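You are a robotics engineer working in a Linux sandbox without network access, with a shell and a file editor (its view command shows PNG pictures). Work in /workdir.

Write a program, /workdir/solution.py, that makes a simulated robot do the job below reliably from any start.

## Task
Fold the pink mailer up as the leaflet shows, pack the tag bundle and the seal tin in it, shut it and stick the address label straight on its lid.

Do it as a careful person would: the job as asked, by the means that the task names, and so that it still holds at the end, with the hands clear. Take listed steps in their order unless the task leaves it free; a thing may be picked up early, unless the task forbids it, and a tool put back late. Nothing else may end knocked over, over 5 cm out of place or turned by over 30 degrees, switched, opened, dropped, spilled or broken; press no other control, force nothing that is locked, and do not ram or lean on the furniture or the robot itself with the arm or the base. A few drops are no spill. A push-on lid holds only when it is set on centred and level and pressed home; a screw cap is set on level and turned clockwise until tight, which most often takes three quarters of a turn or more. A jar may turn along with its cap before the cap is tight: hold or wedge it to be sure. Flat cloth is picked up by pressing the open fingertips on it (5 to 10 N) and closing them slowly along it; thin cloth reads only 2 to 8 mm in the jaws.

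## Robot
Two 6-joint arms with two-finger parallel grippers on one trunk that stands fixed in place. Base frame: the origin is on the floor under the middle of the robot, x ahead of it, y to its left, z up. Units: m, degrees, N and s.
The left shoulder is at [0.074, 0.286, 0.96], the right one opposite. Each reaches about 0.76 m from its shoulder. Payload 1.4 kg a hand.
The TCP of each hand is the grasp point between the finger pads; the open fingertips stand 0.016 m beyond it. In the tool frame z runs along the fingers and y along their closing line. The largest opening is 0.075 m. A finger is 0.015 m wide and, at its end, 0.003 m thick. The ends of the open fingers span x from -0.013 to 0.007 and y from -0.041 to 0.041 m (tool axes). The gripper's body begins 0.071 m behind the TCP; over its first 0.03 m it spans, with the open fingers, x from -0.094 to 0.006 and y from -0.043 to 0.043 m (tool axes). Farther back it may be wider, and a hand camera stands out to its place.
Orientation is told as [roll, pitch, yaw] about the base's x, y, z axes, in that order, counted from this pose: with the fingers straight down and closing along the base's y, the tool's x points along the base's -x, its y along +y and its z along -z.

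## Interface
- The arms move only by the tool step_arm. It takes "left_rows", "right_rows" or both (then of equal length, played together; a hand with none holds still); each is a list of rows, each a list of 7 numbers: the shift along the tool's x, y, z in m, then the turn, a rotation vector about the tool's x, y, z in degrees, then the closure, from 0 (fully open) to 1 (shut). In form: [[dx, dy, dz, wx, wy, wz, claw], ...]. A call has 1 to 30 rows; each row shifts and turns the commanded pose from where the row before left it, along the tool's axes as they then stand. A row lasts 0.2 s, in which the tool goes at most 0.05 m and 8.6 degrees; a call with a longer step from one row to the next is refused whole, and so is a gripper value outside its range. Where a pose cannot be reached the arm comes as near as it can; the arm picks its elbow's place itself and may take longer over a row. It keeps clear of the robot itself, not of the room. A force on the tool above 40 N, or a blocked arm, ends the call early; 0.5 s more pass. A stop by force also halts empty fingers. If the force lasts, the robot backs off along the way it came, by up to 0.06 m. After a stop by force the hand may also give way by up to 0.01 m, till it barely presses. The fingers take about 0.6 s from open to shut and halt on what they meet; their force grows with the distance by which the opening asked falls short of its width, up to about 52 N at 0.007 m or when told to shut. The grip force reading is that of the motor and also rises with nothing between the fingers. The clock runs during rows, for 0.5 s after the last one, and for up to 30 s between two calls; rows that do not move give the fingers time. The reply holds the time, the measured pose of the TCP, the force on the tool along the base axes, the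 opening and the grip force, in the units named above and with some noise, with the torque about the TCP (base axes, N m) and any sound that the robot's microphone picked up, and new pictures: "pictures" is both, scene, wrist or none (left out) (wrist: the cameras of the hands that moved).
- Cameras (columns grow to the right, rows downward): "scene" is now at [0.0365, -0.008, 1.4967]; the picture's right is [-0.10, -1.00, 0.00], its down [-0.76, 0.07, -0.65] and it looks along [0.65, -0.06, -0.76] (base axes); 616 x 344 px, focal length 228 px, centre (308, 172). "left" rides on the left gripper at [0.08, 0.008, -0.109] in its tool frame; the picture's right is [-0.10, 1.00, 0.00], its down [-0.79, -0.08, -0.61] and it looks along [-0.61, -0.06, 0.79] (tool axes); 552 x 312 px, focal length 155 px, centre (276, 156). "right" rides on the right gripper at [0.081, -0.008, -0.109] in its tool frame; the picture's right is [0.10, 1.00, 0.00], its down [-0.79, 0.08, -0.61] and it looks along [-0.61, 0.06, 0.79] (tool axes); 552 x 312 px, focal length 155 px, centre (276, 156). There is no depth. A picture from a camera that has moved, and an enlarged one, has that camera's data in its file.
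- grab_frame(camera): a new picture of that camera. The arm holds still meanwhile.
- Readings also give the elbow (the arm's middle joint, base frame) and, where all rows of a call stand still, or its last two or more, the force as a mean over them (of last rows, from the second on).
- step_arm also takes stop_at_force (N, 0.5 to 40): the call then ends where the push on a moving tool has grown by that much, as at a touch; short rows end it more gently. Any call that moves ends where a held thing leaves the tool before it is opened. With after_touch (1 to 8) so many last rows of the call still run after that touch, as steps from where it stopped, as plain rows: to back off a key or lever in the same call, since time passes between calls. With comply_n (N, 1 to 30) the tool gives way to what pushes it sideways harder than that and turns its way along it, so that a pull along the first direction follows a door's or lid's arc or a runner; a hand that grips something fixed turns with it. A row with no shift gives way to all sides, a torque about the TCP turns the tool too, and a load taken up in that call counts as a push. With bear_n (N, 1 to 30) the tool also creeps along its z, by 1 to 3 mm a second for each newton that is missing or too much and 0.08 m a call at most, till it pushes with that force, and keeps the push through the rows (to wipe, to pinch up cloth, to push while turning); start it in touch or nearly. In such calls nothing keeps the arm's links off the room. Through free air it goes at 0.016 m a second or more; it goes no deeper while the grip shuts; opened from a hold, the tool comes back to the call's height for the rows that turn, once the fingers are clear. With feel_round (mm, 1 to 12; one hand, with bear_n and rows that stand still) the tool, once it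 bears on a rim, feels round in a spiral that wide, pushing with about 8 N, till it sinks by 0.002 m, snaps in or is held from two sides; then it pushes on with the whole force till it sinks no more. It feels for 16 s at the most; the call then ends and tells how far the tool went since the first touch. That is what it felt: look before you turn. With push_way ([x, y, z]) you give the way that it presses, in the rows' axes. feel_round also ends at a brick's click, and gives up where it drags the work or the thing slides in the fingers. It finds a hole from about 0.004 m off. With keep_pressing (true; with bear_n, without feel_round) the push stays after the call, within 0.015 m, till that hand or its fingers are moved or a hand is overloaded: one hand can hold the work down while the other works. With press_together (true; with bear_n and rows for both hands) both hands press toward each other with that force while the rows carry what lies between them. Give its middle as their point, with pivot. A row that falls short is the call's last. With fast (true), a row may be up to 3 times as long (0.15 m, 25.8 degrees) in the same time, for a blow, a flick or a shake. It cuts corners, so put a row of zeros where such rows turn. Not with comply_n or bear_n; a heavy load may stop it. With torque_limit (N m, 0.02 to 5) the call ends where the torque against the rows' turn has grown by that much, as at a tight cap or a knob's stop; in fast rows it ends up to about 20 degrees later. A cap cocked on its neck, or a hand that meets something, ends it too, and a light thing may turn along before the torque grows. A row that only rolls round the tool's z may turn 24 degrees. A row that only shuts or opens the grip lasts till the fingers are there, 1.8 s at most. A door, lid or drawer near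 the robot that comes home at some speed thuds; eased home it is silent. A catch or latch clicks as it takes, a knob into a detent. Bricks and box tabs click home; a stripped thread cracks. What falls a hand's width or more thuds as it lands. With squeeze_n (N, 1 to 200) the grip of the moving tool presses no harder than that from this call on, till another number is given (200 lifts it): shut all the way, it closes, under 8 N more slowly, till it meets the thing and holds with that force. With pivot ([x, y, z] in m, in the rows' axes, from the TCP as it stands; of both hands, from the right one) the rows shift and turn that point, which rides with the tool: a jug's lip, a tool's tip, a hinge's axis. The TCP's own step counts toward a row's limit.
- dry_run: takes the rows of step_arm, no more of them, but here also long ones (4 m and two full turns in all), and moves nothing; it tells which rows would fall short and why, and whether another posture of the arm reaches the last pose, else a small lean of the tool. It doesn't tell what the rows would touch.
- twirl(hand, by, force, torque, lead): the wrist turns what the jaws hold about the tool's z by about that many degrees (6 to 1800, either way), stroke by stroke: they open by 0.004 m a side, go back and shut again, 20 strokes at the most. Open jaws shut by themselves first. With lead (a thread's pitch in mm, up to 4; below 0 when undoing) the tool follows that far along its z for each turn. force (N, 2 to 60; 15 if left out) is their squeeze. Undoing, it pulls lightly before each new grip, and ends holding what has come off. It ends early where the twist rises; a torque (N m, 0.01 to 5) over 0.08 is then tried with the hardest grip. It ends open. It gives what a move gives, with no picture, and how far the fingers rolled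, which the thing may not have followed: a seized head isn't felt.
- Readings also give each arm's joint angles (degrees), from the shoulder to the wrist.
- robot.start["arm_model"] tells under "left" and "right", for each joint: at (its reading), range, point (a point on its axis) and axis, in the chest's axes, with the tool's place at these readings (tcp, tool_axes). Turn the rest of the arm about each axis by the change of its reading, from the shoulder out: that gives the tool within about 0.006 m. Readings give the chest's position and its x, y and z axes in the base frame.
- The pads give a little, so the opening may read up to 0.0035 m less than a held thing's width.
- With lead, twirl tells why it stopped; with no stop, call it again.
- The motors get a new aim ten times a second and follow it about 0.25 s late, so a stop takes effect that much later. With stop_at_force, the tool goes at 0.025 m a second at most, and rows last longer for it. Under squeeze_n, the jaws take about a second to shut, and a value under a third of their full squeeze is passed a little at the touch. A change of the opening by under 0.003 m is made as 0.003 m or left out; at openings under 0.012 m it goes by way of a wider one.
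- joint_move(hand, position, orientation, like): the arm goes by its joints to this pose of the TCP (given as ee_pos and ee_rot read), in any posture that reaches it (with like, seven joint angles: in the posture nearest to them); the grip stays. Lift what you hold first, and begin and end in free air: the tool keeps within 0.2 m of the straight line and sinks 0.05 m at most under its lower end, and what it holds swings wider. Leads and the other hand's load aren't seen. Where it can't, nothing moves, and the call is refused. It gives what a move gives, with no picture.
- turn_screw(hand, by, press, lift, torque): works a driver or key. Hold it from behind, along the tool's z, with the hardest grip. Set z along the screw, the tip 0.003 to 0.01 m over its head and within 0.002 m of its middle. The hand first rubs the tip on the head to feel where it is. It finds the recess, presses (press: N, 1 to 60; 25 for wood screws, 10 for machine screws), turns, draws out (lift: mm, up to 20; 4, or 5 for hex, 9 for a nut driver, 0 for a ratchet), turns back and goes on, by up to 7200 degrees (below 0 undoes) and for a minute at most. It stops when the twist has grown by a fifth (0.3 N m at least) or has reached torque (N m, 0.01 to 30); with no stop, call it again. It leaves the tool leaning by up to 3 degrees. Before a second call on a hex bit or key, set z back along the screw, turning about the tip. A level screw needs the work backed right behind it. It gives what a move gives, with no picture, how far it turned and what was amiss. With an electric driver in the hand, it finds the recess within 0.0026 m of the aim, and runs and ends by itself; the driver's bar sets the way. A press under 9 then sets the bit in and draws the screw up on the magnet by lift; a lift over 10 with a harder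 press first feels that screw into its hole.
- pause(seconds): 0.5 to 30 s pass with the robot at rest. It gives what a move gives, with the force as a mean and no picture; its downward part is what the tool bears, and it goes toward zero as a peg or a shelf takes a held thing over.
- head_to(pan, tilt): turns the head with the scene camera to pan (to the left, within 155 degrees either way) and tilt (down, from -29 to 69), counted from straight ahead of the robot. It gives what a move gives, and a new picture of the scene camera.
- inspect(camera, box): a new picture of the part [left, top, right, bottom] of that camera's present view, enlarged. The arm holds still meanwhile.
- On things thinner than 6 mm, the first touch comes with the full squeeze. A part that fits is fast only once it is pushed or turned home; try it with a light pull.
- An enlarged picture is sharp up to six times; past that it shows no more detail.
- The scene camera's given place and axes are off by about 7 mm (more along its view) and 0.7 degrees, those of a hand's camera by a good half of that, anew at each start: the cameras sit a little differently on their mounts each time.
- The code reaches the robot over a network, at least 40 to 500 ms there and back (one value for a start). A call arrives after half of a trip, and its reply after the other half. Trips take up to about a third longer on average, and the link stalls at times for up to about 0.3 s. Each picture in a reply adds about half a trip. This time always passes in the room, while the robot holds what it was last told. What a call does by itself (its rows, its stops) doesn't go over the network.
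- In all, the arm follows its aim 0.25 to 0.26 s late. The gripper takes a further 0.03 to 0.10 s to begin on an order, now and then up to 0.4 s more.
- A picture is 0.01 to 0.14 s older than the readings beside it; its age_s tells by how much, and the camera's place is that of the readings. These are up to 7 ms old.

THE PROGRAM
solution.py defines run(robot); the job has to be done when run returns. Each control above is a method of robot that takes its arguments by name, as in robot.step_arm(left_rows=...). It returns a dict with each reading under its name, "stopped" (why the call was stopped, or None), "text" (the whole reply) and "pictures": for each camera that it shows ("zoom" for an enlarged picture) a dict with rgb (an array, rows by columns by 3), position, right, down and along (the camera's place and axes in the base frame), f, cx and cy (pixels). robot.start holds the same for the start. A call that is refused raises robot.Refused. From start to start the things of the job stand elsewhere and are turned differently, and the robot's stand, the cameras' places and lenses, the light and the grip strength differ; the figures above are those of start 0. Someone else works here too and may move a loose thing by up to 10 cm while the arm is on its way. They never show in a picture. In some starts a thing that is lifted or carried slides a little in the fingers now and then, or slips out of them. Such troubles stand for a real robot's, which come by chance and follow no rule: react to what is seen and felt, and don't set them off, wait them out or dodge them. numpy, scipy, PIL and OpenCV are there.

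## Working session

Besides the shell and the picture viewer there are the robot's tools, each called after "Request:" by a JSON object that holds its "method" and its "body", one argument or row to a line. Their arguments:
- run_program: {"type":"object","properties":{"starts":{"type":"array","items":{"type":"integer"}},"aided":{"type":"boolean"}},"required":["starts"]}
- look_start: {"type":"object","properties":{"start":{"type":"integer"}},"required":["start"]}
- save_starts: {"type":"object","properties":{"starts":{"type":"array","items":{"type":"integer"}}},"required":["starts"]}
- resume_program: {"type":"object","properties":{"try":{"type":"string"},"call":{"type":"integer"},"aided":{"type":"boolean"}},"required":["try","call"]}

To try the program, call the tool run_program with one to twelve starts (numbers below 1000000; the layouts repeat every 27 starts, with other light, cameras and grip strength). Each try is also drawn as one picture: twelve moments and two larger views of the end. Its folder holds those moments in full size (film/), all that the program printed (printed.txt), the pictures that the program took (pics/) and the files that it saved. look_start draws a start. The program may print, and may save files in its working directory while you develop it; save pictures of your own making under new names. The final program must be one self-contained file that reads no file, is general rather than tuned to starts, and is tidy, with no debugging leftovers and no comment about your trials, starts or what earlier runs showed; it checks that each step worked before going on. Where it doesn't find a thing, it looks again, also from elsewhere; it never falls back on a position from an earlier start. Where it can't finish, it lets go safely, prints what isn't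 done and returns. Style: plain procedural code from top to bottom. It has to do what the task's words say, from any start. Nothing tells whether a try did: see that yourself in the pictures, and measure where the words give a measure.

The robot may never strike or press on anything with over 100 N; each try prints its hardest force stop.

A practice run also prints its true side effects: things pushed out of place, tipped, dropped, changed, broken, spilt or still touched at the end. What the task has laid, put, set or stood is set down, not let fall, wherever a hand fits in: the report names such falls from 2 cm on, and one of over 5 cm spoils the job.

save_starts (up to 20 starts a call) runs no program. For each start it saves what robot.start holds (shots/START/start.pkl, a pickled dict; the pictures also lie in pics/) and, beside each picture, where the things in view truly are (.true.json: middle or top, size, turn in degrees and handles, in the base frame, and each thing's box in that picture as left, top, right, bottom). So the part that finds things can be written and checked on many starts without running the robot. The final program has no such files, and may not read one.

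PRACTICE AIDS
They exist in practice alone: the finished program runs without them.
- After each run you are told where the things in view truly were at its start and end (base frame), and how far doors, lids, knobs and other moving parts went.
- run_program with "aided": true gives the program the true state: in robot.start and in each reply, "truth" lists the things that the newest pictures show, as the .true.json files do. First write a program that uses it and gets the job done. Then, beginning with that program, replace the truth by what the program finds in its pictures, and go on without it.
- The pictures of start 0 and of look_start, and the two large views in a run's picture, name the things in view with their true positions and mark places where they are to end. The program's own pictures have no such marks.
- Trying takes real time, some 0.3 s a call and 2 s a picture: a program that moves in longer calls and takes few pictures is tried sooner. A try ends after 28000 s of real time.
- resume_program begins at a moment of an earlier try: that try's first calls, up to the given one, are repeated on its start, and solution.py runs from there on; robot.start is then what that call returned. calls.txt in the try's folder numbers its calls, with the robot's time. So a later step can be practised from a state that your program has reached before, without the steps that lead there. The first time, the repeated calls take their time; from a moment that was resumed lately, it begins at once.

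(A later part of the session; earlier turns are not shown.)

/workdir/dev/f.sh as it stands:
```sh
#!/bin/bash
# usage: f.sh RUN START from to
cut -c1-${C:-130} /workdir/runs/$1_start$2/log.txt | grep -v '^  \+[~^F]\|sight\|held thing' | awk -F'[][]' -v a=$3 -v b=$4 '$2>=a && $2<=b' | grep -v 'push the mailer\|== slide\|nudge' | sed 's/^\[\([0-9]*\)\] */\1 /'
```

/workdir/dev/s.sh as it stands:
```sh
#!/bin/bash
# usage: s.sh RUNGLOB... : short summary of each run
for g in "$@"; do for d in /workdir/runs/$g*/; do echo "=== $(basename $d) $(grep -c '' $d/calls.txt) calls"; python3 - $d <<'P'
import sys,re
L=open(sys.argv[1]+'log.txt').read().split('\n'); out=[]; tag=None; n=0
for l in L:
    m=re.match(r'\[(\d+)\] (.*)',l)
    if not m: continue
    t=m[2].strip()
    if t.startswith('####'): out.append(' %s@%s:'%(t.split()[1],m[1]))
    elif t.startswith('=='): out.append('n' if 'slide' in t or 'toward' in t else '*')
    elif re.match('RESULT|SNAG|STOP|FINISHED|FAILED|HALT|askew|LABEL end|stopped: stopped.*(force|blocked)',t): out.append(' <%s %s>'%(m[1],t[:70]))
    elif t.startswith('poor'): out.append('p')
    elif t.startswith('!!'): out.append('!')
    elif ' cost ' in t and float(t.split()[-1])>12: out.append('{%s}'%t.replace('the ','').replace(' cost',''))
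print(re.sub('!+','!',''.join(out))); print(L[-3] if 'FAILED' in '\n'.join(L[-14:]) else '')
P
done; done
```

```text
truly, at the start (base frame, m): pink mailer middle [0.342, 0.173, 0.751], turned -91.0 degrees; tag bundle middle [0.515, -0.269, 0.768], turned 47.0 degrees; pink mailer inside top [0.346, 0.173, 0.752], turned -91.0 degrees; seal tin middle [0.571, -0.322, 0.767], turned 47.0 degrees; address label middle [0.448, -0.208, 0.834], turned 47.0 degrees; pink mailer front wall middle [0.257, 0.175, 0.751], turned to -0.0 degrees (shut 90.0, open 0.0); pink mailer right outer wall middle [0.34, 0.058, 0.751], turned to 0.0 degrees (shut 90.0, open 0.0); pink mailer right front ear middle [0.256, 0.067, 0.751], turned to -0.0 degrees (shut 90.0, open 0.0); pink mailer right wall top middle [0.339, 0.027, 0.751], turned to 0.0 degrees (shut 90.0, open 0.0); pink mailer back wall middle [0.427, 0.171, 0.751], turned to -0.0 degrees (shut 90.0, open 0.0); pink mailer right back ear middle [0.423, 0.063, 0.751], turned to 0.0 degrees (shut 90.0, open 0.0); pink mailer right inner wall middle [0.338, -0.004, 0.751], turned to 0.0 degrees (shut 90.0, open 0.0); pink mailer left front ear middle [0.261, 0.283, 0.751], turned to -0.0 degrees (shut 90.0, open 0.0); pink mailer left outer wall middle [0.344, 0.288, 0.751], turned to -0.0 degrees (shut 90.0, open 0.0); pink mailer left back ear middle [0.428, 0.279, 0.751], turned to 0.0 degrees (shut 90.0, open 0.0); pink mailer left wall top middle [0.345, 0.319, 0.751], turned to 0.0 degrees (shut 90.0, open 0.0)
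truly, at the end (base frame, m): pink mailer middle [0.39, 0.092, 0.751], turned -171.0 degrees; pink mailer inside top [0.39, 0.088, 0.752], turned -171.0 degrees; seal tin middle [0.371, 0.082, 0.76], turned 60.0 degrees; address label middle [0.37, 0.086, 0.808], turned 11.0 degrees; label feeder middle [0.419, -0.18, 0.796], turned 47.0 degrees; pink mailer front wall middle [0.381, 0.147, 0.78], turned to 89.6 degrees (shut 90.0, open 0.0); pink mailer tuck flap middle [0.381, 0.145, 0.779], turned to 88.2 degrees (shut 90.0, open 0.0); swap goods board middle [0.482, -0.239, 0.754], turned 47.0 degrees; pink mailer right front ear middle [0.302, 0.11, 0.779], turned to 89.5 degrees (shut 90.0, open 0.0); pink mailer right wall top middle [0.307, 0.078, 0.809], turned to 88.8 degrees (shut 90.0, open 0.0); pink mailer lid middle [0.39, 0.091, 0.807], turned to 91.3 degrees (shut 90.0, open 0.0)
truly, parts that move: pink mailer front wall turns from 90 (shut) to 0 (open) degrees: -0 at the start, -7.2 to 91.5 on the way, 89.6 at the end; pink mailer right outer wall turns from 90 (shut) to 0 (open) degrees: 0 at the start, -0.1 to 90.5 on the way, 89.5 at the end; pink mailer right front ear turns from 90 (shut) to 0 (open) degrees: -0 at the start, -0 to 145.7 on the way, 89.5 at the end; pink mailer right wall top turns from 90 (shut) to 0 (open) degrees: 0 at the start, -0.1 to 101.8 on the way, 88.8 at the end; pink mailer back wall turns from 90 (shut) to 0 (open) degrees: -0 at the start, -0.9 to 147.5 on the way, 90.8 at the end; pink mailer right back ear turns from 90 (shut) to 0 (open) degrees: 0 at the start, -14.5 to 147.1 on the way, 89.5 at the end; pink mailer right inner wall turns from 90 (shut) to 0 (open) degrees: 0 at the start, 0 to 106.6 on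 the way, 90.4 at the end; pink mailer left front ear turns from 90 (shut) to 0 (open) degrees: -0 at the start, -0 to 149.5 on the way, 89.5 at the end
The mailer is folded, packed, shut and labelled.

start 151: the program ran to its end; ended at 1505 s after 654 calls; force stops 0; side effects: none; picture: runs/107_start151/film.png
truly, at the start (base frame, m): pink mailer middle [0.445, 0.118, 0.751], turned -119.0 degrees; tag bundle middle [0.495, -0.273, 0.768], turned 144.0 degrees; pink mailer inside top [0.448, 0.116, 0.752], turned -119.0 degrees; seal tin middle [0.54, -0.211, 0.767], turned 144.0 degrees; address label middle [0.442, -0.347, 0.834], turned 144.0 degrees; pink mailer right front ear middle [0.319, 0.064, 0.751], turned to -0.0 degrees (shut 90.0, open 0.0); pink mailer right wall top middle [0.373, -0.01, 0.751], turned to 0.0 degrees (shut 90.0, open 0.0); pink mailer right outer wall middle [0.389, 0.017, 0.751], turned to -0.0 degrees (shut 90.0, open 0.0); pink mailer right inner wall middle [0.358, -0.037, 0.751], turned to 0.0 degrees (shut 90.0, open 0.0); pink mailer front wall middle [0.371, 0.159, 0.751], turned to 0.0 degrees (shut 90.0, open 0.0); label feeder middle [0.419, -0.38, 0.796], turned 144.0 degrees; pink mailer right back ear middle [0.465, -0.017, 0.751], turned to 0.0 degrees (shut 90.0, open 0.0); pink mailer left front ear middle [0.425, 0.253, 0.751], turned to -0.0 degrees (shut 90.0, open 0.0); pink mailer back wall middle [0.519, 0.076, 0.751], turned to -0.0 degrees (shut 90.0, open 0.0); pink mailer left outer wall middle [0.501, 0.218, 0.751], turned to -0.0 degrees (shut 90.0, open 0.0); swap goods board middle [0.469, -0.31, 0.754], turned 144.0 degrees
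truly, at the end (base frame, m): address label middle [0.356, 0.089, 0.808], turned 156.0 degrees; label feeder middle [0.419, -0.38, 0.796], turned 144.0 degrees; swap goods board middle [0.469, -0.31, 0.754], turned 144.0 degrees; pink mailer right wall top middle [0.299, 0.117, 0.809], turned to 88.9 degrees (shut 90.0, open 0.0); pink mailer right outer wall middle [0.296, 0.118, 0.78], turned to 89.6 degrees (shut 90.0, open 0.0); pink mailer right lid wing middle [0.307, 0.114, 0.785], turned to 98.0 degrees (shut 90.0, open 0.0); pink mailer front wall middle [0.398, 0.136, 0.78], turned to 89.8 degrees (shut 90.0, open 0.0); desk top right drawer middle [0.512, -0.512, 0.636], slid to 0.0 (shut 0.0, open 0.33); pink mailer tuck flap middle [0.397, 0.134, 0.779], turned to 88.1 degrees (shut 90.0, open 0.0)
truly, parts that move: pink mailer right front ear turns from 90 (shut) to 0 (open) degrees: -0 at the start, -0 to 149.8 on the way, 89.5 at the end; pink mailer right wall top turns from 90 (shut) to 0 (open) degrees: 0 at the start, -0.2 to 102 on the way, 88.9 at the end; pink mailer right outer wall turns from 90 (shut) to 0 (open) degrees: -0 at the start, -0.1 to 90.5 on the way, 89.6 at the end; pink mailer right inner wall turns from 90 (shut) to 0 (open) degrees: 0 at the start, 0 to 99.1 on the way, 90.8 at the end; pink mailer front wall turns from 90 (shut) to 0 (open) degrees: 0 at the start, -7.3 to 91.5 on the way, 89.8 at the end; pink mailer right back ear turns from 90 (shut) to 0 (open) degrees: 0 at the start, -19.6 to 146.4 on the way, 89.5 at the end; pink mailer left front ear turns from 90 (shut) to 0 (open) degrees: -0 at the start, -0 to 150.4 on the way, 89.5 at the end; pink mailer back wall turns from 90 (shut) to 0 (open) degrees: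 -0 at the start, -1.5 to 149.1 on the way, 90.7 at the end
The mailer is folded, packed, shut and labelled.

start 152: the program ran to its end; ended at 1633 s after 670 calls; force stops 0; side effects: none; picture: runs/107_start152/film.png
truly, at the start (base frame, m): pink mailer middle [0.377, 0.166, 0.751], turned -164.0 degrees; tag bundle middle [0.535, -0.347, 0.768], turned -12.0 degrees; pink mailer inside top [0.378, 0.162, 0.752], turned -164.0 degrees; seal tin middle [0.519, -0.422, 0.767], turned -12.0 degrees; address label middle [0.554, -0.258, 0.834], turned -12.0 degrees; pink mailer right back ear middle [0.295, 0.057, 0.751], turned to 0.0 degrees (shut 90.0, open 0.0); pink mailer right outer wall middle [0.266, 0.135, 0.751], turned to -0.0 degrees (shut 90.0, open 0.0); pink mailer right wall top middle [0.236, 0.127, 0.751], turned to -0.0 degrees (shut 90.0, open 0.0); pink mailer right inner wall middle [0.206, 0.118, 0.751], turned to -0.0 degrees (shut 90.0, open 0.0); pink mailer right lid wing middle [0.327, -0.025, 0.751], turned to 0.0 degrees (shut 90.0, open 0.0); pink mailer back wall middle [0.4, 0.084, 0.751], turned to -0.0 degrees (shut 90.0, open 0.0); pink mailer lid middle [0.422, 0.003, 0.751], turned to 0.0 degrees (shut 90.0, open 0.0); pink mailer right front ear middle [0.25, 0.217, 0.751], turned to -0.0 degrees (shut 90.0, open 0.0); pink mailer front wall middle [0.354, 0.247, 0.751], turned to 0.0 degrees (shut 90.0, open 0.0); pink mailer tuck flap middle [0.444, -0.074, 0.751], turned to -0.0 degrees (shut 90.0, open 0.0); pink mailer left back ear middle [0.503, 0.115, 0.751], turned to 0.0 degrees (shut 90.0, open 0.0)
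truly, at the end (base frame, m): pink mailer middle [0.405, 0.119, 0.751], turned 178.0 degrees; tag bundle middle [0.434, 0.104, 0.761], turned -84.0 degrees; pink mailer inside top [0.405, 0.115, 0.752], turned 178.0 degrees; seal tin middle [0.38, 0.12, 0.76], turned -13.0 degrees; address label middle [0.389, 0.12, 0.808], turned -2.0 degrees; pink mailer front wall middle [0.407, 0.175, 0.78], turned to 89.6 degrees (shut 90.0, open 0.0); pink mailer right front ear middle [0.322, 0.153, 0.779], turned to 89.5 degrees (shut 90.0, open 0.0); pink mailer tuck flap middle [0.406, 0.173, 0.779], turned to 88.2 degrees (shut 90.0, open 0.0); pink mailer right wall top middle [0.321, 0.121, 0.809], turned to 88.6 degrees (shut 90.0, open 0.0); pink mailer right lid wing middle [0.329, 0.121, 0.785], turned to 93.1 degrees (shut 90.0, open 0.0); mailer leaflet middle [0.673, 0.525, 0.883], turned -102.0 degrees; pink mailer right outer wall middle [0.319, 0.121, 0.78], turned to 89.5 degrees (shut 90.0, open 0.0); swap goods board middle [0.544, -0.303, 0.754], turned -12.0 degrees; pink mailer right inner wall middle [0.324, 0.121, 0.781], turned to 90.6 degrees (shut 90.0, open 0.0); pink mailer lid middle [0.405, 0.119, 0.807], turned to 91.3 degrees (shut 90.0, open 0.0); desk top right drawer middle [0.462, -0.512, 0.636], slid to 0.0 (shut 0.0, open 0.33)
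truly, parts that move: pink mailer right back ear turns from 90 (shut) to 0 (open) degrees: 0 at the start, -10.8 to 144.8 on the way, 89.5 at the end; pink mailer right outer wall turns from 90 (shut) to 0 (open) degrees: -0 at the start, -0.1 to 90.5 on the way, 89.5 at the end; pink mailer right wall top turns from 90 (shut) to 0 (open) degrees: -0 at the start, -0.2 to 101.9 on the way, 88.6 at the end; pink mailer right inner wall turns from 90 (shut) to 0 (open) degrees: -0 at the start, -0 to 98.9 on the way, 90.6 at the end; pink mailer right lid wing turns from 90 (shut) to 0 (open) degrees: 0 at the start, 0 to 159 on the way, 93.1 at the end; pink mailer back wall turns from 90 (shut) to 0 (open) degrees: -0 at the start, -1.6 to 145.8 on the way, 90.8 at the end; pink mailer lid turns from 90 (shut) to 0 (open) degrees: 0 at the start, -30.5 to 91.5 on the way, 91.3 at the end; pink mailer right front ear turns from 90 (shut) to 0 (open) degrees: -0 at the start, -0 to 157.1 on the way, 89.5 at the end
The mailer is folded, packed, shut and labelled.

start 154: the program ran to its end; ended at 1885 s after 782 calls; force stops 0; side effects: none; picture: runs/107_start154/film.png
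truly, at the start (base frame, m): pink mailer middle [0.473, 0.228, 0.751], turned -83.0 degrees; tag bundle middle [0.532, -0.232, 0.768], turned 8.0 degrees; pink mailer inside top [0.477, 0.229, 0.752], turned -83.0 degrees; seal tin middle [0.543, -0.309, 0.767], turned 8.0 degrees; address label middle [0.52, -0.143, 0.834], turned 8.0 degrees; pink mailer front wall middle [0.389, 0.217, 0.751], turned to -0.0 degrees (shut 90.0, open 0.0); pink mailer right front ear middle [0.404, 0.11, 0.751], turned to -0.0 degrees (shut 90.0, open 0.0); pink mailer left front ear middle [0.376, 0.325, 0.751], turned to -0.0 degrees (shut 90.0, open 0.0); pink mailer right outer wall middle [0.487, 0.114, 0.751], turned to -0.0 degrees (shut 90.0, open 0.0); pink mailer right wall top middle [0.491, 0.083, 0.751], turned to 0.0 degrees (shut 90.0, open 0.0); pink mailer right inner wall middle [0.495, 0.052, 0.751], turned to 0.0 degrees (shut 90.0, open 0.0); pink mailer left outer wall middle [0.458, 0.342, 0.751], turned to -0.0 degrees (shut 90.0, open 0.0); pink mailer left wall top middle [0.454, 0.373, 0.751], turned to 0.0 degrees (shut 90.0, open 0.0); pink mailer back wall middle [0.557, 0.239, 0.751], turned to -0.0 degrees (shut 90.0, open 0.0); pink mailer right back ear middle [0.569, 0.132, 0.751], turned to 0.0 degrees (shut 90.0, open 0.0); pink mailer left inner wall middle [0.45, 0.404, 0.751], turned to 0.0 degrees (shut 90.0, open 0.0)
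truly, at the end (base frame, m): pink mailer middle [0.418, 0.119, 0.751], turned 176.0 degrees; pink mailer inside top [0.418, 0.115, 0.752], turned 176.0 degrees; address label middle [0.405, 0.121, 0.808], turned -4.0 degrees; pink mailer right front ear middle [0.337, 0.157, 0.779], turned to 89.5 degrees (shut 90.0, open 0.0); pink mailer front wall middle [0.423, 0.176, 0.78], turned to 89.5 degrees (shut 90.0, open 0.0); pink mailer tuck flap middle [0.422, 0.174, 0.779], turned to 88.4 degrees (shut 90.0, open 0.0); pink mailer right wall top middle [0.335, 0.126, 0.809], turned to 90.0 degrees (shut 90.0, open 0.0); pink mailer right lid wing middle [0.344, 0.126, 0.785], turned to 99.2 degrees (shut 90.0, open 0.0); pink mailer right outer wall middle [0.332, 0.126, 0.78], turned to 89.5 degrees (shut 90.0, open 0.0); pink mailer right inner wall middle [0.338, 0.126, 0.781], turned to 89.5 degrees (shut 90.0, open 0.0); pink mailer lid middle [0.418, 0.119, 0.807], turned to 91.2 degrees (shut 90.0, open 0.0)
truly, parts that move: pink mailer front wall turns from 90 (shut) to 0 (open) degrees: -0 at the start, -7 to 91.5 on the way, 89.5 at the end; pink mailer right front ear turns from 90 (shut) to 0 (open) degrees: -0 at the start, -0 to 148.4 on the way, 89.5 at the end; pink mailer left front ear turns from 90 (shut) to 0 (open) degrees: -0 at the start, -0 to 157.1 on the way, 89.5 at the end; pink mailer right outer wall turns from 90 (shut) to 0 (open) degrees: -0 at the start, -0 to 90.5 on the way, 89.5 at the end; pink mailer right wall top turns from 90 (shut) to 0 (open) degrees: 0 at the start, -0.1 to 101.6 on the way, 90 at the end; pink mailer right inner wall turns from 90 (shut) to 0 (open) degrees: 0 at the start, 0 to 95.2 on the way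, 89.5 at the end; pink mailer left outer wall turns from 90 (shut) to 0 (open) degrees: -0 at the start, -0.1 to 90.5 on the way, 89.5 at the end; pink mailer left wall top turns from 90 (shut) to 0 (open) degrees: 0 at the start, 0 to 101.8 on the way, 90 at the end
The mailer is folded, packed, shut and labelled.

start 155: the program ran to its end; ended at 1729 s after 753 calls; force stops 1, the hardest at 40 N; side effects: none; picture: runs/107_start155/film.png
truly, at the start (base frame, m): pink mailer middle [0.333, 0.152, 0.751], turned -107.0 degrees; tag bundle middle [0.469, -0.272, 0.768], turned 53.0 degrees; pink mailer inside top [0.337, 0.15, 0.752], turned -107.0 degrees; seal tin middle [0.53, -0.318, 0.767], turned 53.0 degrees; address label middle [0.397, -0.218, 0.834], turned 53.0 degrees; pink mailer right front ear middle [0.222, 0.072, 0.751], turned to -0.0 degrees (shut 90.0, open 0.0); pink mailer right outer wall middle [0.3, 0.042, 0.751], turned to -0.0 degrees (shut 90.0, open 0.0); pink mailer right wall top middle [0.291, 0.012, 0.751], turned to 0.0 degrees (shut 90.0, open 0.0); pink mailer front wall middle [0.252, 0.176, 0.751], turned to 0.0 degrees (shut 90.0, open 0.0); pink mailer right inner wall middle [0.282, -0.018, 0.751], turned to 0.0 degrees (shut 90.0, open 0.0); pink mailer right back ear middle [0.382, 0.024, 0.751], turned to 0.0 degrees (shut 90.0, open 0.0); pink mailer back wall middle [0.415, 0.127, 0.751], turned to -0.0 degrees (shut 90.0, open 0.0); pink mailer left front ear middle [0.284, 0.279, 0.751], turned to -0.0 degrees (shut 90.0, open 0.0); pink mailer left outer wall middle [0.366, 0.262, 0.751], turned to -0.0 degrees (shut 90.0, open 0.0); pink mailer right lid wing middle [0.468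, 0.007, 0.751], turned to 0.0 degrees (shut 90.0, open 0.0); pink mailer left back ear middle [0.444, 0.231, 0.751], turned to 0.0 degrees (shut 90.0, open 0.0)
truly, at the end (base frame, m): pink mailer middle [0.389, 0.095, 0.751], turned -169.0 degrees; tag bundle middle [0.423, 0.091, 0.761], turned -72.0 degrees; pink mailer inside top [0.39, 0.091, 0.752], turned -169.0 degrees; seal tin middle [0.36, 0.089, 0.76], turned 51.0 degrees; address label middle [0.369, 0.092, 0.808], turned 12.0 degrees; label feeder middle [0.364, -0.193, 0.796], turned 53.0 degrees; swap goods board middle [0.433, -0.245, 0.754], turned 53.0 degrees; pink mailer front wall middle [0.379, 0.15, 0.78], turned to 89.7 degrees (shut 90.0, open 0.0); pink mailer tuck flap middle [0.379, 0.148, 0.779], turned to 88.1 degrees (shut 90.0, open 0.0); desk top right drawer middle [0.462, -0.462, 0.636], slid to 0.0 (shut 0.0, open 0.33); pink mailer right front ear middle [0.301, 0.11, 0.779], turned to 89.5 degrees (shut 90.0, open 0.0); pink mailer right wall top middle [0.307, 0.079, 0.809], turned to 95.7 degrees (shut 90.0, open 0.0); pink mailer lid middle [0.39, 0.094, 0.807], turned to 91.4 degrees (shut 90.0, open 0.0)
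truly, parts that move: pink mailer right front ear turns from 90 (shut) to 0 (open) degrees: -0 at the start, -0 to 151.5 on the way, 89.5 at the end; pink mailer right outer wall turns from 90 (shut) to 0 (open) degrees: -0 at the start, -0 to 90.5 on the way, 89.6 at the end; pink mailer right wall top turns from 90 (shut) to 0 (open) degrees: 0 at the start, -0.2 to 100.9 on the way, 95.7 at the end; pink mailer front wall turns from 90 (shut) to 0 (open) degrees: 0 at the start, -6.9 to 91.5 on the way, 89.7 at the end; pink mailer right inner wall turns from 90 (shut) to 0 (open) degrees: 0 at the start, 0 to 94.2 on the way, 83.5 at the end; pink mailer right back ear turns from 90 (shut) to 0 (open) degrees: 0 at the start, -11.9 to 144.8 on the way, 89.5 at the end; pink mailer back wall turns from 90 (shut) to 0 (open) degrees: -0 at the start, -0.8 to 146.2 on the way, 90.7 at the end; pink mailer left front ear turns from 90 (shut) to 0 (open) degrees: -0 at the start, -1.2 to 156.4 on the way, 89.5 at the end
While trying to close the right side: the arms were stopped: stopped in row 5 (left hand): the force on the tool passed its limit at 40 N (the readings are from after the stop); the commanded pose is now the measured one.
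While trying to pack the tag bundle: the tag bundle is not in the jaws.
The mailer is folded, packed, shut and labelled.

start 156: the program ran to its end; ended at 1466 s after 636 calls; force stops 4, the hardest at 68 N; side effects: none; picture: runs/107_start156/film.png
truly, at the start (base frame, m): pink mailer middle [0.441, 0.218, 0.751], turned -87.0 degrees; tag bundle middle [0.645, -0.075, 0.768], turned 109.0 degrees; pink mailer inside top [0.445, 0.218, 0.752], turned -87.0 degrees; seal tin middle [0.718, -0.05, 0.767], turned 109.0 degrees; address label middle [0.559, -0.104, 0.834], turned 109.0 degrees; pink mailer right front ear middle [0.363, 0.106, 0.751], turned to -0.0 degrees (shut 90.0, open 0.0); pink mailer front wall middle [0.357, 0.214, 0.751], turned to -0.0 degrees (shut 90.0, open 0.0); pink mailer right outer wall middle [0.447, 0.103, 0.751], turned to 0.0 degrees (shut 90.0, open 0.0); pink mailer right wall top middle [0.448, 0.072, 0.751], turned to 0.0 degrees (shut 90.0, open 0.0); pink mailer left front ear middle [0.353, 0.322, 0.751], turned to -0.0 degrees (shut 90.0, open 0.0); pink mailer right inner wall middle [0.45, 0.041, 0.751], turned to 0.0 degrees (shut 90.0, open 0.0); pink mailer left outer wall middle [0.436, 0.333, 0.751], turned to 0.0 degrees (shut 90.0, open 0.0); pink mailer right back ear middle [0.53, 0.114, 0.751], turned to 0.0 degrees (shut 90.0, open 0.0); pink mailer back wall middle [0.526, 0.222, 0.751], turned to -0.0 degrees (shut 90.0, open 0.0); pink mailer left wall top middle [0.435, 0.364, 0.751], turned to 0.0 degrees (shut 90.0, open 0.0); pink mailer left inner wall middle [0.433, 0.395, 0.751], turned to 0.0 degrees (shut 90.0, open 0.0)
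truly, at the end (base frame, m): pink mailer middle [0.399, 0.147, 0.751], turned -84.0 degrees; tag bundle middle [0.379, 0.186, 0.76], turned -172.0 degrees; pink mailer inside top [0.402, 0.147, 0.752], turned -84.0 degrees; seal tin middle [0.717, -0.05, 0.767], turned 109.0 degrees; address label middle [0.559, -0.103, 0.834], turned 109.0 degrees; pink mailer left lid wing middle [0.441, 0.25, 0.866], turned to 16.6 degrees (shut 90.0, open 0.0); pink mailer left wall top middle [0.389, 0.23, 0.809], turned to 92.0 degrees (shut 90.0, open 0.0); pink mailer left outer wall middle [0.389, 0.233, 0.78], turned to 89.6 degrees (shut 90.0, open 0.0); pink mailer left inner wall middle [0.39, 0.228, 0.78], turned to 88.3 degrees (shut 90.0, open 0.0); pink mailer lid middle [0.457, 0.153, 0.864], turned to -5.1 degrees (shut 90.0, open 0.0); pink mailer front wall middle [0.343, 0.141, 0.779], turned to 90.2 degrees (shut 90.0, open 0.0); pink mailer back wall middle [0.454, 0.153, 0.78], turned to 90.5 degrees (shut 90.0, open 0.0)
truly, parts that move: pink mailer right front ear turns from 90 (shut) to 0 (open) degrees: -0 at the start, -0 to 142.3 on the way, 89.5 at the end; pink mailer front wall turns from 90 (shut) to 0 (open) degrees: -0 at the start, -7.3 to 91.8 on the way, 90.2 at the end; pink mailer right outer wall turns from 90 (shut) to 0 (open) degrees: 0 at the start, -0.1 to 90.5 on the way, 89.5 at the end; pink mailer right wall top turns from 90 (shut) to 0 (open) degrees: 0 at the start, -0.1 to 102 on the way, 88.4 at the end; pink mailer left front ear turns from 90 (shut) to 0 (open) degrees: -0 at the start, -0 to 157.3 on the way, 89.5 at the end; pink mailer right inner wall turns from 90 (shut) to 0 (open) degrees: 0 at the start, 0 to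 106.2 on the way, 90.9 at the end; pink mailer left outer wall turns from 90 (shut) to 0 (open) degrees: 0 at the start, -0.1 to 90.5 on the way, 89.6 at the end; pink mailer right back ear turns from 90 (shut) to 0 (open) degrees: 0 at the start, -18.7 to 150.2 on the way, 89.5 at the end
While trying to pack the tag bundle: the arms were stopped: stopped in row 4 (right hand): the force on the tool passed its limit at 68 N (the readings are from after the stop); the commanded pose is now the measured one.
While trying to pack the tag bundle: the arms were stopped: stopped in row 1 (left hand): the force on the tool passed its limit at 40 N (the readings are from after the stop); the commanded pose is now the measured one.
While trying to pack the tag bundle: a finger came down on something.
While trying to let go: the arms were stopped: stopped in row 2 (left hand): the force on the tool passed its limit at 41 N (the readings are from after the stop); the commanded pose is now the measured one.
While trying to pack the tag bundle: the arms were stopped: stopped in row 2 (left hand): the force on the tool passed its limit at 40 N (the readings are from after the stop); the commanded pose is now the measured one.
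While trying to pack the mailer: could not pack the tag bundle.
While trying to pack the seal tin: found no room to pack the seal tin.
While trying to pack the seal tin: found no room to pack the seal tin.
While trying to pack the seal tin: found no room to pack the seal tin.
While trying to pack the seal tin: found no room to pack the seal tin.
While trying to pack the mailer: could not pack the seal tin.
Not done: pack the mailer, shut it, stick the label on.

start 159: the program ran to its end; ended at 1692 s after 684 calls; force stops 0; side effects: none; picture: runs/107_start159/film.png
truly, at the start (base frame, m): pink mailer middle [0.443, 0.227, 0.751], turned -105.0 degrees; tag bundle middle [0.67, -0.143, 0.768], turned 163.0 degrees; pink mailer inside top [0.447, 0.225, 0.752], turned -105.0 degrees; seal tin middle [0.693, -0.069, 0.767], turned 163.0 degrees; address label middle [0.644, -0.229, 0.834], turned 163.0 degrees; pink mailer front wall middle [0.362, 0.248, 0.751], turned to -0.0 degrees (shut 90.0, open 0.0); pink mailer right front ear middle [0.336, 0.143, 0.751], turned to -0.0 degrees (shut 90.0, open 0.0); pink mailer right outer wall middle [0.415, 0.115, 0.751], turned to -0.0 degrees (shut 90.0, open 0.0); pink mailer right wall top middle [0.407, 0.085, 0.751], turned to 0.0 degrees (shut 90.0, open 0.0); pink mailer left front ear middle [0.39, 0.352, 0.751], turned to -0.0 degrees (shut 90.0, open 0.0); pink mailer right inner wall middle [0.399, 0.055, 0.751], turned to 0.0 degrees (shut 90.0, open 0.0); pink mailer left outer wall middle [0.472, 0.338, 0.751], turned to -0.0 degrees (shut 90.0, open 0.0); pink mailer back wall middle [0.526, 0.205, 0.751], turned to -0.0 degrees (shut 90.0, open 0.0); pink mailer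 right back ear middle [0.497, 0.101, 0.751], turned to 0.0 degrees (shut 90.0, open 0.0); pink mailer left wall top middle [0.48, 0.368, 0.751], turned to 0.0 degrees (shut 90.0, open 0.0); pink mailer left back ear middle [0.551, 0.31, 0.751], turned to 0.0 degrees (shut 90.0, open 0.0)
truly, at the end (base frame, m): pink mailer middle [0.402, 0.142, 0.751], turned -179.0 degrees; tag bundle middle [0.428, 0.133, 0.761], turned 99.0 degrees; pink mailer inside top [0.402, 0.138, 0.752], turned -179.0 degrees; seal tin middle [0.356, 0.147, 0.76], turned 179.0 degrees; address label middle [0.383, 0.137, 0.808], turned 179.0 degrees; pink mailer right front ear middle [0.318, 0.172, 0.778], turned to 89.5 degrees (shut 90.0, open 0.0); pink mailer front wall middle [0.402, 0.198, 0.78], turned to 89.7 degrees (shut 90.0, open 0.0); pink mailer tuck flap middle [0.402, 0.196, 0.779], turned to 88.0 degrees (shut 90.0, open 0.0); pink mailer right wall top middle [0.318, 0.141, 0.808], turned to 90.2 degrees (shut 90.0, open 0.0); pink mailer right lid wing middle [0.325, 0.141, 0.785], turned to 92.4 degrees (shut 90.0, open 0.0); pink mailer right outer wall middle [0.316, 0.141, 0.78], turned to 89.5 degrees (shut 90.0, open 0.0); pink mailer right inner wall middle [0.321, 0.141, 0.78], turned to 89.4 degrees (shut 90.0, open 0.0); pink mailer lid middle [0.402, 0.141, 0.807], turned to 91.5 degrees (shut 90.0, open 0.0)
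truly, parts that move: pink mailer front wall turns from 90 (shut) to 0 (open) degrees: -0 at the start, -7.9 to 91.5 on the way, 89.7 at the end; pink mailer right front ear turns from 90 (shut) to 0 (open) degrees: -0 at the start, -0 to 148 on the way, 89.5 at the end; pink mailer right outer wall turns from 90 (shut) to 0 (open) degrees: -0 at the start, -0.1 to 90.5 on the way, 89.5 at the end; pink mailer right wall top turns from 90 (shut) to 0 (open) degrees: 0 at the start, -0.2 to 101.4 on the way, 90.2 at the end; pink mailer left front ear turns from 90 (shut) to 0 (open) degrees: -0 at the start, -0 to 147.1 on the way, 89.5 at the end; pink mailer right inner wall turns from 90 (shut) to 0 (open) degrees: 0 at the start, 0 to 107.3 on the way, 89.4 at the end; pink mailer left outer wall turns from 90 (shut) to 0 (open) degrees: -0 at the start, -0.1 to 90.5 on the way, 89.5 at the end; pink mailer back wall turns from 90 (shut) to 0 (open) degrees: -0 at the start, -0.9 to 149.8 on the way, 90.7 at the end
While trying to stick the label on: found no free way for the right hand.
The mailer is folded, packed, shut and labelled.

start 160: the program ran to its end; ended at 1400 s after 608 calls; force stops 0; side effects: none; picture: runs/107_start160/film.png
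truly, at the start (base frame, m): pink mailer middle [0.433, 0.135, 0.751], turned -70.0 degrees; tag bundle middle [0.457, -0.258, 0.768], turned -177.0 degrees; pink mailer inside top [0.436, 0.136, 0.752], turned -70.0 degrees; seal tin middle [0.454, -0.181, 0.767], turned -177.0 degrees; address label middle [0.461, -0.349, 0.834], turned -177.0 degrees; pink mailer front wall middle [0.353, 0.106, 0.751], turned to 0.0 degrees (shut 90.0, open 0.0); pink mailer right front ear middle [0.391, 0.005, 0.751], turned to -0.0 degrees (shut 90.0, open 0.0); label feeder middle [0.463, -0.389, 0.796], turned -177.0 degrees; swap goods board middle [0.459, -0.303, 0.754], turned -177.0 degrees; pink mailer left front ear middle [0.317, 0.208, 0.751], turned to -0.0 degrees (shut 90.0, open 0.0); pink mailer right outer wall middle [0.472, 0.027, 0.751], turned to -0.0 degrees (shut 90.0, open 0.0); pink mailer right wall top middle [0.482, -0.003, 0.751], turned to 0.0 degrees (shut 90.0, open 0.0); pink mailer left outer wall middle [0.393, 0.243, 0.751], turned to -0.0 degrees (shut 90.0, open 0.0); pink mailer right inner wall middle [0.493, -0.032, 0.751], turned to 0.0 degrees (shut 90.0, open 0.0); pink mailer left wall top middle [0.383, 0.272, 0.751], turned to 0.0 degrees (shut 90.0, open 0.0); pink mailer back wall middle [0.513, 0.164, 0.751], turned to -0.0 degrees (shut 90.0, open 0.0)
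truly, at the end (base frame, m): address label middle [0.379, 0.138, 0.808], turned 177.0 degrees; label feeder middle [0.463, -0.389, 0.796], turned -177.0 degrees; swap goods board middle [0.459, -0.303, 0.754], turned -177.0 degrees; pink mailer front wall middle [0.4, 0.187, 0.78], turned to 89.7 degrees (shut 90.0, open 0.0); pink mailer tuck flap middle [0.4, 0.185, 0.779], turned to 88.2 degrees (shut 90.0, open 0.0); pink mailer right wall top middle [0.311, 0.138, 0.809], turned to 88.3 degrees (shut 90.0, open 0.0); pink mailer right lid wing middle [0.321, 0.138, 0.785], turned to 98.1 degrees (shut 90.0, open 0.0); pink mailer right outer wall middle [0.309, 0.138, 0.78], turned to 89.6 degrees (shut 90.0, open 0.0); pink mailer lid middle [0.395, 0.13, 0.807], turned to 91.4 degrees (shut 90.0, open 0.0); desk top right drawer middle [0.512, -0.511, 0.636], slid to 0.0 (shut 0.0, open 0.33)
truly, parts that move: pink mailer front wall turns from 90 (shut) to 0 (open) degrees: 0 at the start, -7.1 to 91.5 on the way, 89.7 at the end; pink mailer right front ear turns from 90 (shut) to 0 (open) degrees: -0 at the start, -0 to 159 on the way, 89.5 at the end; pink mailer left front ear turns from 90 (shut) to 0 (open) degrees: -0 at the start, -0 to 153.2 on the way, 89.5 at the end; pink mailer right outer wall turns from 90 (shut) to 0 (open) degrees: -0 at the start, -0.1 to 90.5 on the way, 89.6 at the end; pink mailer right wall top turns from 90 (shut) to 0 (open) degrees: 0 at the start, -0.2 to 102.9 on the way, 88.3 at the end; pink mailer left outer wall turns from 90 (shut) to 0 (open) degrees: -0 at the start, -0 to 90.5 on the way, 89.6 at the end; pink mailer right inner wall turns from 90 (shut) to 0 (open) degrees: 0 at the start, 0 to 96.4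 on the way, 91.7 at the end; pink mailer left wall top turns from 90 (shut) to 0 (open) degrees: 0 at the start, -0.1 to 101.2 on the way, 90.2 at the end
The mailer is folded, packed, shut and labelled.

start 161: the program ran to its end; ended at 2084 s after 855 calls; force stops 0; side effects: none; picture: runs/107_start161/film.png
truly, at the start (base frame, m): pink mailer middle [0.504, 0.099, 0.751], turned 4.0 degrees; tag bundle middle [0.648, -0.276, 0.768], turned 87.0 degrees; pink mailer inside top [0.504, 0.103, 0.752], turned 4.0 degrees; seal tin middle [0.725, -0.28, 0.767], turned 87.0 degrees; address label middle [0.558, -0.27, 0.834], turned 87.0 degrees; pink mailer left inner wall middle [0.327, 0.087, 0.751], turned to -0.0 degrees (shut 90.0, open 0.0); pink mailer left wall top middle [0.358, 0.089, 0.751], turned to -0.0 degrees (shut 90.0, open 0.0); pink mailer left outer wall middle [0.389, 0.091, 0.751], turned to -0.0 degrees (shut 90.0, open 0.0); pink mailer left front ear middle [0.402, 0.008, 0.751], turned to -0.0 degrees (shut 90.0, open 0.0); pink mailer left back ear middle [0.39, 0.175, 0.751], turned to 0.0 degrees (shut 90.0, open 0.0); pink mailer left lid wing middle [0.393, 0.262, 0.751], turned to 0.0 degrees (shut 90.0, open 0.0); pink mailer front wall middle [0.51, 0.015, 0.751], turned to 0.0 degrees (shut 90.0, open 0.0); pink mailer back wall middle [0.498, 0.184, 0.751], turned to -0.0 degrees (shut 90.0, open 0.0); pink mailer lid middle [0.492, 0.268, 0.751], turned to 0.0 degrees (shut 90.0, open 0.0); label feeder middle [0.518, -0.268, 0.796], turned 87.0 degrees; pink mailer right front ear middle [0.618, 0.024, 0.751], turned to -0.0 degrees (shut 90.0, open 0.0)
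truly, at the end (base frame, m): pink mailer middle [0.418, 0.108, 0.751], turned 119.0 degrees; tag bundle middle [0.428, 0.072, 0.761], turned -149.0 degrees; seal tin middle [0.403, 0.137, 0.76], turned 46.0 degrees; address label middle [0.411, 0.123, 0.808], turned 121.0 degrees; pink mailer right wall top middle [0.377, 0.181, 0.809], turned to 88.4 degrees (shut 90.0, open 0.0); pink mailer right front ear middle [0.405, 0.196, 0.779], turned to 89.5 degrees (shut 90.0, open 0.0); label feeder middle [0.518, -0.268, 0.796], turned 87.0 degrees; pink mailer right outer wall middle [0.376, 0.183, 0.78], turned to 89.5 degrees (shut 90.0, open 0.0); pink mailer right inner wall middle [0.378, 0.178, 0.781], turned to 91.1 degrees (shut 90.0, open 0.0); pink mailer right lid wing middle [0.381, 0.175, 0.785], turned to 93.1 degrees (shut 90.0, open 0.0); pink mailer right back ear middle [0.35, 0.166, 0.778], turned to 89.5 degrees (shut 90.0, open 0.0); pink mailer lid middle [0.417, 0.107, 0.807], turned to 91.5 degrees (shut 90.0, open 0.0)
truly, parts that move: pink mailer left inner wall turns from 90 (shut) to 0 (open) degrees: -0 at the start, -0 to 107.7 on the way, 89 at the end; pink mailer left wall top turns from 90 (shut) to 0 (open) degrees: -0 at the start, -0 to 101.6 on the way, 90.3 at the end; pink mailer left outer wall turns from 90 (shut) to 0 (open) degrees: -0 at the start, -0.7 to 90.5 on the way, 89.5 at the end; pink mailer left front ear turns from 90 (shut) to 0 (open) degrees: -0 at the start, -0 to 152 on the way, 89.5 at the end; pink mailer left back ear turns from 90 (shut) to 0 (open) degrees: 0 at the start, -17.7 to 157.4 on the way, 89.5 at the end; pink mailer left lid wing turns from 90 (shut) to 0 (open) degrees: 0 at the start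, 0 to 159.6 on the way, 93.3 at the end; pink mailer front wall turns from 90 (shut) to 0 (open) degrees: 0 at the start, -7.4 to 91.5 on the way, 89.4 at the end; pink mailer back wall turns from 90 (shut) to 0 (open) degrees: -0 at the start, -1.6 to 148.4 on the way, 90.7 at the end
The mailer is folded, packed, shut and labelled.
```

```bash
cd /workdir; dev/s.sh 107 | sed -E 's/ [a-z]+@[0-9]+:\*?p*( |$)/ /g; s/ [a-z]+@[0-9]+:\*?p*( |$)/ /g; s/\{hold mailer (1|2)[0-9.]+\}//g; s/\^+//g; s/<[0-9]+ (stopped|STOP|FINISHED|askew)[^>]*>//g; s/RESULT The mailer.*/OK/' | grep . | cut -c1-800
```

```text
=== 107_start142 765 calls
n back@157:*n bright@251:* fleft@322:* sleft@341:* tag@432:*{pack tag bundle 22.2}  <454 SNAG pack the tag bundle : the arms were stopped: out of reach>!*{pack tag bundle 23.0} <515 SNAG pack the tag bundle : the tag bundle is not in the jaws>*p lid@623:***pp  <764 LABEL end [22.  5. 57.] yaw 2.0 tilt 2 [0.806, 0.81]> <764 OK
=== 107_start144 681 calls
 back@75:*nnnnn over@201:*{fold back 15.5} fright@275:* sleft@311:* tag@408:**{pack tag bundle 12.8} lid@522:*** label@608:*n  <680 LABEL end [20.  1. 57.] yaw 1.0 tilt 2 [0.806, 0.81]> <680 OK
=== 107_start148 624 calls
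 back@76:*nn bright@181:*   <188 SNAG fold the right back ear : the arms were stopped: stopped in row 4>* fleft@267:* sleft@285:* tag@376:*{pack tag bundle 17.1}p lid@482:***ppp  <623 LABEL end [15.  4. 57.] yaw -2.0 tilt 2 [0.806, 0.81]> <623 OK
=== 107_start150 655 calls
 back@76:*nn over@166:*{fold back 13.0} fright@238:* sleft@274:* tag@371:** wright@466:** lid@500:*** label@585:*n  <654 LABEL end [21.  3. 57.] yaw 2.0 tilt 2 [0.806, 0.81]> <654 OK
=== 107_start151 654 calls
 back@76:*nnnn bright@207:* fleft@280:* sleft@299:* sright@348:* tag@388:*{pack tag bundle 15.0} lid@498:***pp label@581:*n  <653 LABEL end [19.  3. 57.] yaw -1.0 tilt 2 [0.806, 0.81]> <653 OK
=== 107_start152 670 calls
 back@76:*nnnnn{tilt blank 25.8}! half@169:*{fold back 13.0} bright@217:*** fleft@319:* sleft@338:* tag@430:*{pack tag bundle 16.6} lid@526:***pp  <669 LABEL end [16. -0. 57.] yaw 0.0 tilt 2 [0.806, 0.81]> <669 OK
=== 107_start154 782 calls
nnn back@182:*n over@263:*{fold back 21.0} bright@280:*! fleft@358:** sleft@387:* tag@475:**p{pack tag bundle 14.4}pp wleft@561:*p*p*p lid@635:***  <781 LABEL end [13. -1. 57.] yaw 0.0 tilt 2 [0.806, 0.81]> <781 OK
=== 107_start155 753 calls
 back@76:*nnn{tilt blank 15.7}! bright@195:* fleft@265:* sleft@283:*   <364 SNAG close the right side : the arms were stopped: stopped in row 5 (l>* tag@452:**{pack tag bundle 14.5} <486 SNAG pack the tag bundle : the tag bundle is not in the jaws>*{pack tag bundle 18.0} lid@598:*** label@682:*n  <752 LABEL end [20. -1. 57.] yaw 1.0 tilt 2 [0.806, 0.81]> <752 OK
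=== 107_start156 636 calls
 back@76:*n over@155:*{fold back 15.3} fright@231:* sleft@267:* sright@316:* tag@364:**p   <393 SNAG pack the tag bundle : the arms were stopped: stopped in row 4 (ri>p*!   <436 SNAG pack the tag bundle : the arms were stopped: stopped in row 1 (le>!p*{pack tag bundle 23.2}! <504 SNAG pack the tag bundle : a finger came down on something>!   <505 SNAG let go : the arms were stopped: stopped in row 2 (left hand): the>p*!   <537 SNAG pack the tag bundle : the arms were stopped: stopped in row 2 (le>!p <547 SNAG pack the mailer : could not pack the tag bundle> tag@547:*{pack tag bundle 19.1}!pp sea@586:*{pack seal tin 175.9} <592 SNAG pack the seal tin : found no room to pack the seal tin>p*{pack seal tin 164.0} <604 SNAG pack the seal tin : found no room to pack the seal tin>p*{pack seal tin
=== 107_start159 684 calls
 back@75:*nn bright@182:** fleft@273:** sleft@302:* sright@353:*p tag@395:*{pack tag bundle 27.7}pp sea@451:*{pack seal tin 16.9}{pack seal tin 29.6}pp wleft@493:** lid@548:**p <658 SNAG stick the label on : found no free way for the right hand>  <683 LABEL end [19.  5. 57.] yaw -2.0 tilt 2 [0.806, 0.81]> <683 OK
=== 107_start160 608 calls
 back@75:*nn bright@182:* fleft@254:** sleft@283:* tag@375:*{pack tag bundle 21.3} lid@465:***  <607 LABEL end [17. -6. 57.] yaw 2.0 tilt 2 [0.806, 0.81]> <607 OK
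=== 107_start161 855 calls
 back@75:*n{push mailer 16.9}nnnnn bright@224:* fleft@295:* sleft@313:* tag@413:*{pack tag bundle 17.6}pp sea@544:*{pack seal tin 22.1} wright@630:*p*p*p lid@683:***pp label@770:*npnp{take label 14.8}pp  <854 LABEL end [17. -1. 57.] yaw 2.0 tilt 2 [0.806, 0.81]> <854 OK
```

```bash
cd /workdir; F='poor\|pair\|== \|cost\|grip\| lock '; C=140 dev/f.sh 107 154 561 635 | grep -v "$F"; C=140 dev/f.sh 107 161 630 683 | grep -v "$F"; echo 148; C=150 dev/f.sh 107 148 181 196 | grep -v ' lock'; grep "^\[18[5-8]\]" runs/107_start148/raw.txt | cut -c1-60; echo 155;  C=150 dev/f.sh 107 155 333 372| grep -v ' lock'; grep "^\[36[0-4]\]" runs/107_start155/raw.txt | cut -c1-60; echo 159; C=150 dev/f.sh 107 159 640 668
```

```text
561 #### wleft  t=1319 real=2292
572 bend left lag [ 1 -9 -1] push 2.9
581 look (402 139 -87 t0) 0.67 T(412 128 751 -89 t0)  lid -14/-10 LG -4/0
590 bend left lag [ -2 -12  -5] push 2.6
599 look (403 138 -86 t0) 0.68 T(412 127 751 -89 t0)  lid -14/-9
609 bend left lag [-2 -6 -4] push 3.3
617 look (398 138 -87 t0) 0.67 T(407 128 751 -89 t0)  lid -11/-7 LG 92
617 #### wright  t=1476 real=2621
627 bend right lag [  5 -13  -8] push 2.9
635 look (390 138 -87 t0) 0.68 T(398 127 751 -89 t0)  lid -8/-2 RG ?/103 LG 92
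635 #### lid  t=1531 real=2751
630 look (390 150 -84 t0) 0.69 T(404 149 751 -84 t0)  lid -17 LG 94
630 #### wright  t=1509 real=2536
640 bend right lag [  1 -16  -3] push 2.9
648 look (382 149 -85 t0) 0.67 T(402 149 751 -85 t0)  lid -3/5 RG ?/26 LG 94
648 or 7.8+0.5
657 bend right lag [ -3 -11   2] push 2.6
665 look (377 150 -84 t0) 0.70 T(397 150 751 -84 t0)  lid -5/-1 RG ?/-7 LG 94
675 bend right lag [  2 -12  -6] push 3.3
683 look (368 148 -83 t0) 0.72 T(387 148 751 -84 t0)  lid -5/-1 RG ?/96 LG 94
683 #### lid  t=1671 real=2908
148
181 look (391 127 -77 t0) 0.82 T(392 118 751 -78 t0)  front 47 back 90 lid 6/1 RBE ?/-8 LBE -9 LG 8
181 #### bright  t=448 real=660
181 == fold the right back ear
181 pair 5.4+5.9
181 or 3.0+5.9
181 fold the right back ear cost 8.9
181 route 101
187 hold left lag [0 4 0] push 6.0
188 stopped: stopped in row 4 (left hand): the force on the tool passed its limit at 40 N (the readings
188 STOP []
188 SNAG fold the right back ear : the arms were stopped: stopped in row 4 (left hand): the force on the tool passed its limit at 40 N (the readings
193 look (393 127 -77 t0) 0.81 T(395 117 751 -79 t0)  front 47 back 75 lid 4/0 LBE -9 LG 8/14
193 == fold the right back ear
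193 pair 5.4+5.1
193 or 2.9+5.1
193 fold the right back ear cost 8.0
[185] F [4, 1] step_arm []
[186] F [2, 1] step_arm []
[187] F [11, 2] step_arm []
[188] F [0, 1] step_arm ['stops so far: 1, the hardest at 40
155
334 look (393 170 -99 t0) 0.86 T(398 162 751 -100 t0)  lid -9 RFE ?/89 RBE ?/88 LG 13
334 #### sright  t=862 real=1554
334 == close the right side
334 close the right side cost 9.8
334 hold the mailer cost 8.4
338 grip left base [-0.083  0.     0.032] opening 0.0057
349 look (381 234 -81 t0) 0.81 T(388 228 751 -82 t0)  lid -10 RFE 89/95 RBE 84/92 RW ?/42 LG 13/28
364 SOUND heard: click, click
364 stopped: stopped in row 5 (left hand): the force on the tool passed its limit at 40 N (the readings
364 STOP []
364 SNAG close the right side : the arms were stopped: stopped in row 5 (left hand): the force on the tool passed its limit at 40 N (the readings ar
[360] F [11, 11] step_arm []
[361] F [2, 0] step_arm ['stopped in row 4 (right hand): the
[362] F [3, 8] step_arm ['stopped in row 7 (right hand): the
[363] F [10, 2] step_arm []
[364] F [0, 3] step_arm ['heard: click, click', 'stops so fa
159
640 pinch T(401 141 751 -179 t0)  back 90 LBE 90
643 left 0.7135088 [0.006 0.004 0.   ]
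644 look (416 119 179 t0) 0.67 T(401 141 751 -179 t0)  lid 92 tuck 88/93 RG 92 LG ?/90
644 lay the label cost 2.3
644 pin the label down cost 2.9
649 LABEL held [ 20.  22. 107.] yaw -2.0 tilt 38 [0.837, 0.879]
650 lay right lag [ 3 -2 -6] push 0.0
651 LABEL laid [19.  5. 62.] yaw -2.0 tilt 2 [0.807, 0.819]
656 hold left lag [-2  0 -2] push 6.0
658 ~ANGLES [[28.1, 29.8, 0.0, 102.4, 44.4, 78.1, -63.0], [78.0, 61.9, 0.0, 57.5, 38.0, 143.4, -29.2]] [0.0, 0.0099] other arm
658 SHORT row 10: the arm would meet the other arm; short by 0.005 m and 0.0 deg
658 SNAG stick the label on : found no free way for the right hand
666 look (417 120 179 t0) 0.67 T(402 142 751 -179 t0)  lid 91 tuck 88/93 RG 92 LG ?/90
667 #### press  t=1630 real=2918
668 press the label on cost 0.0
```

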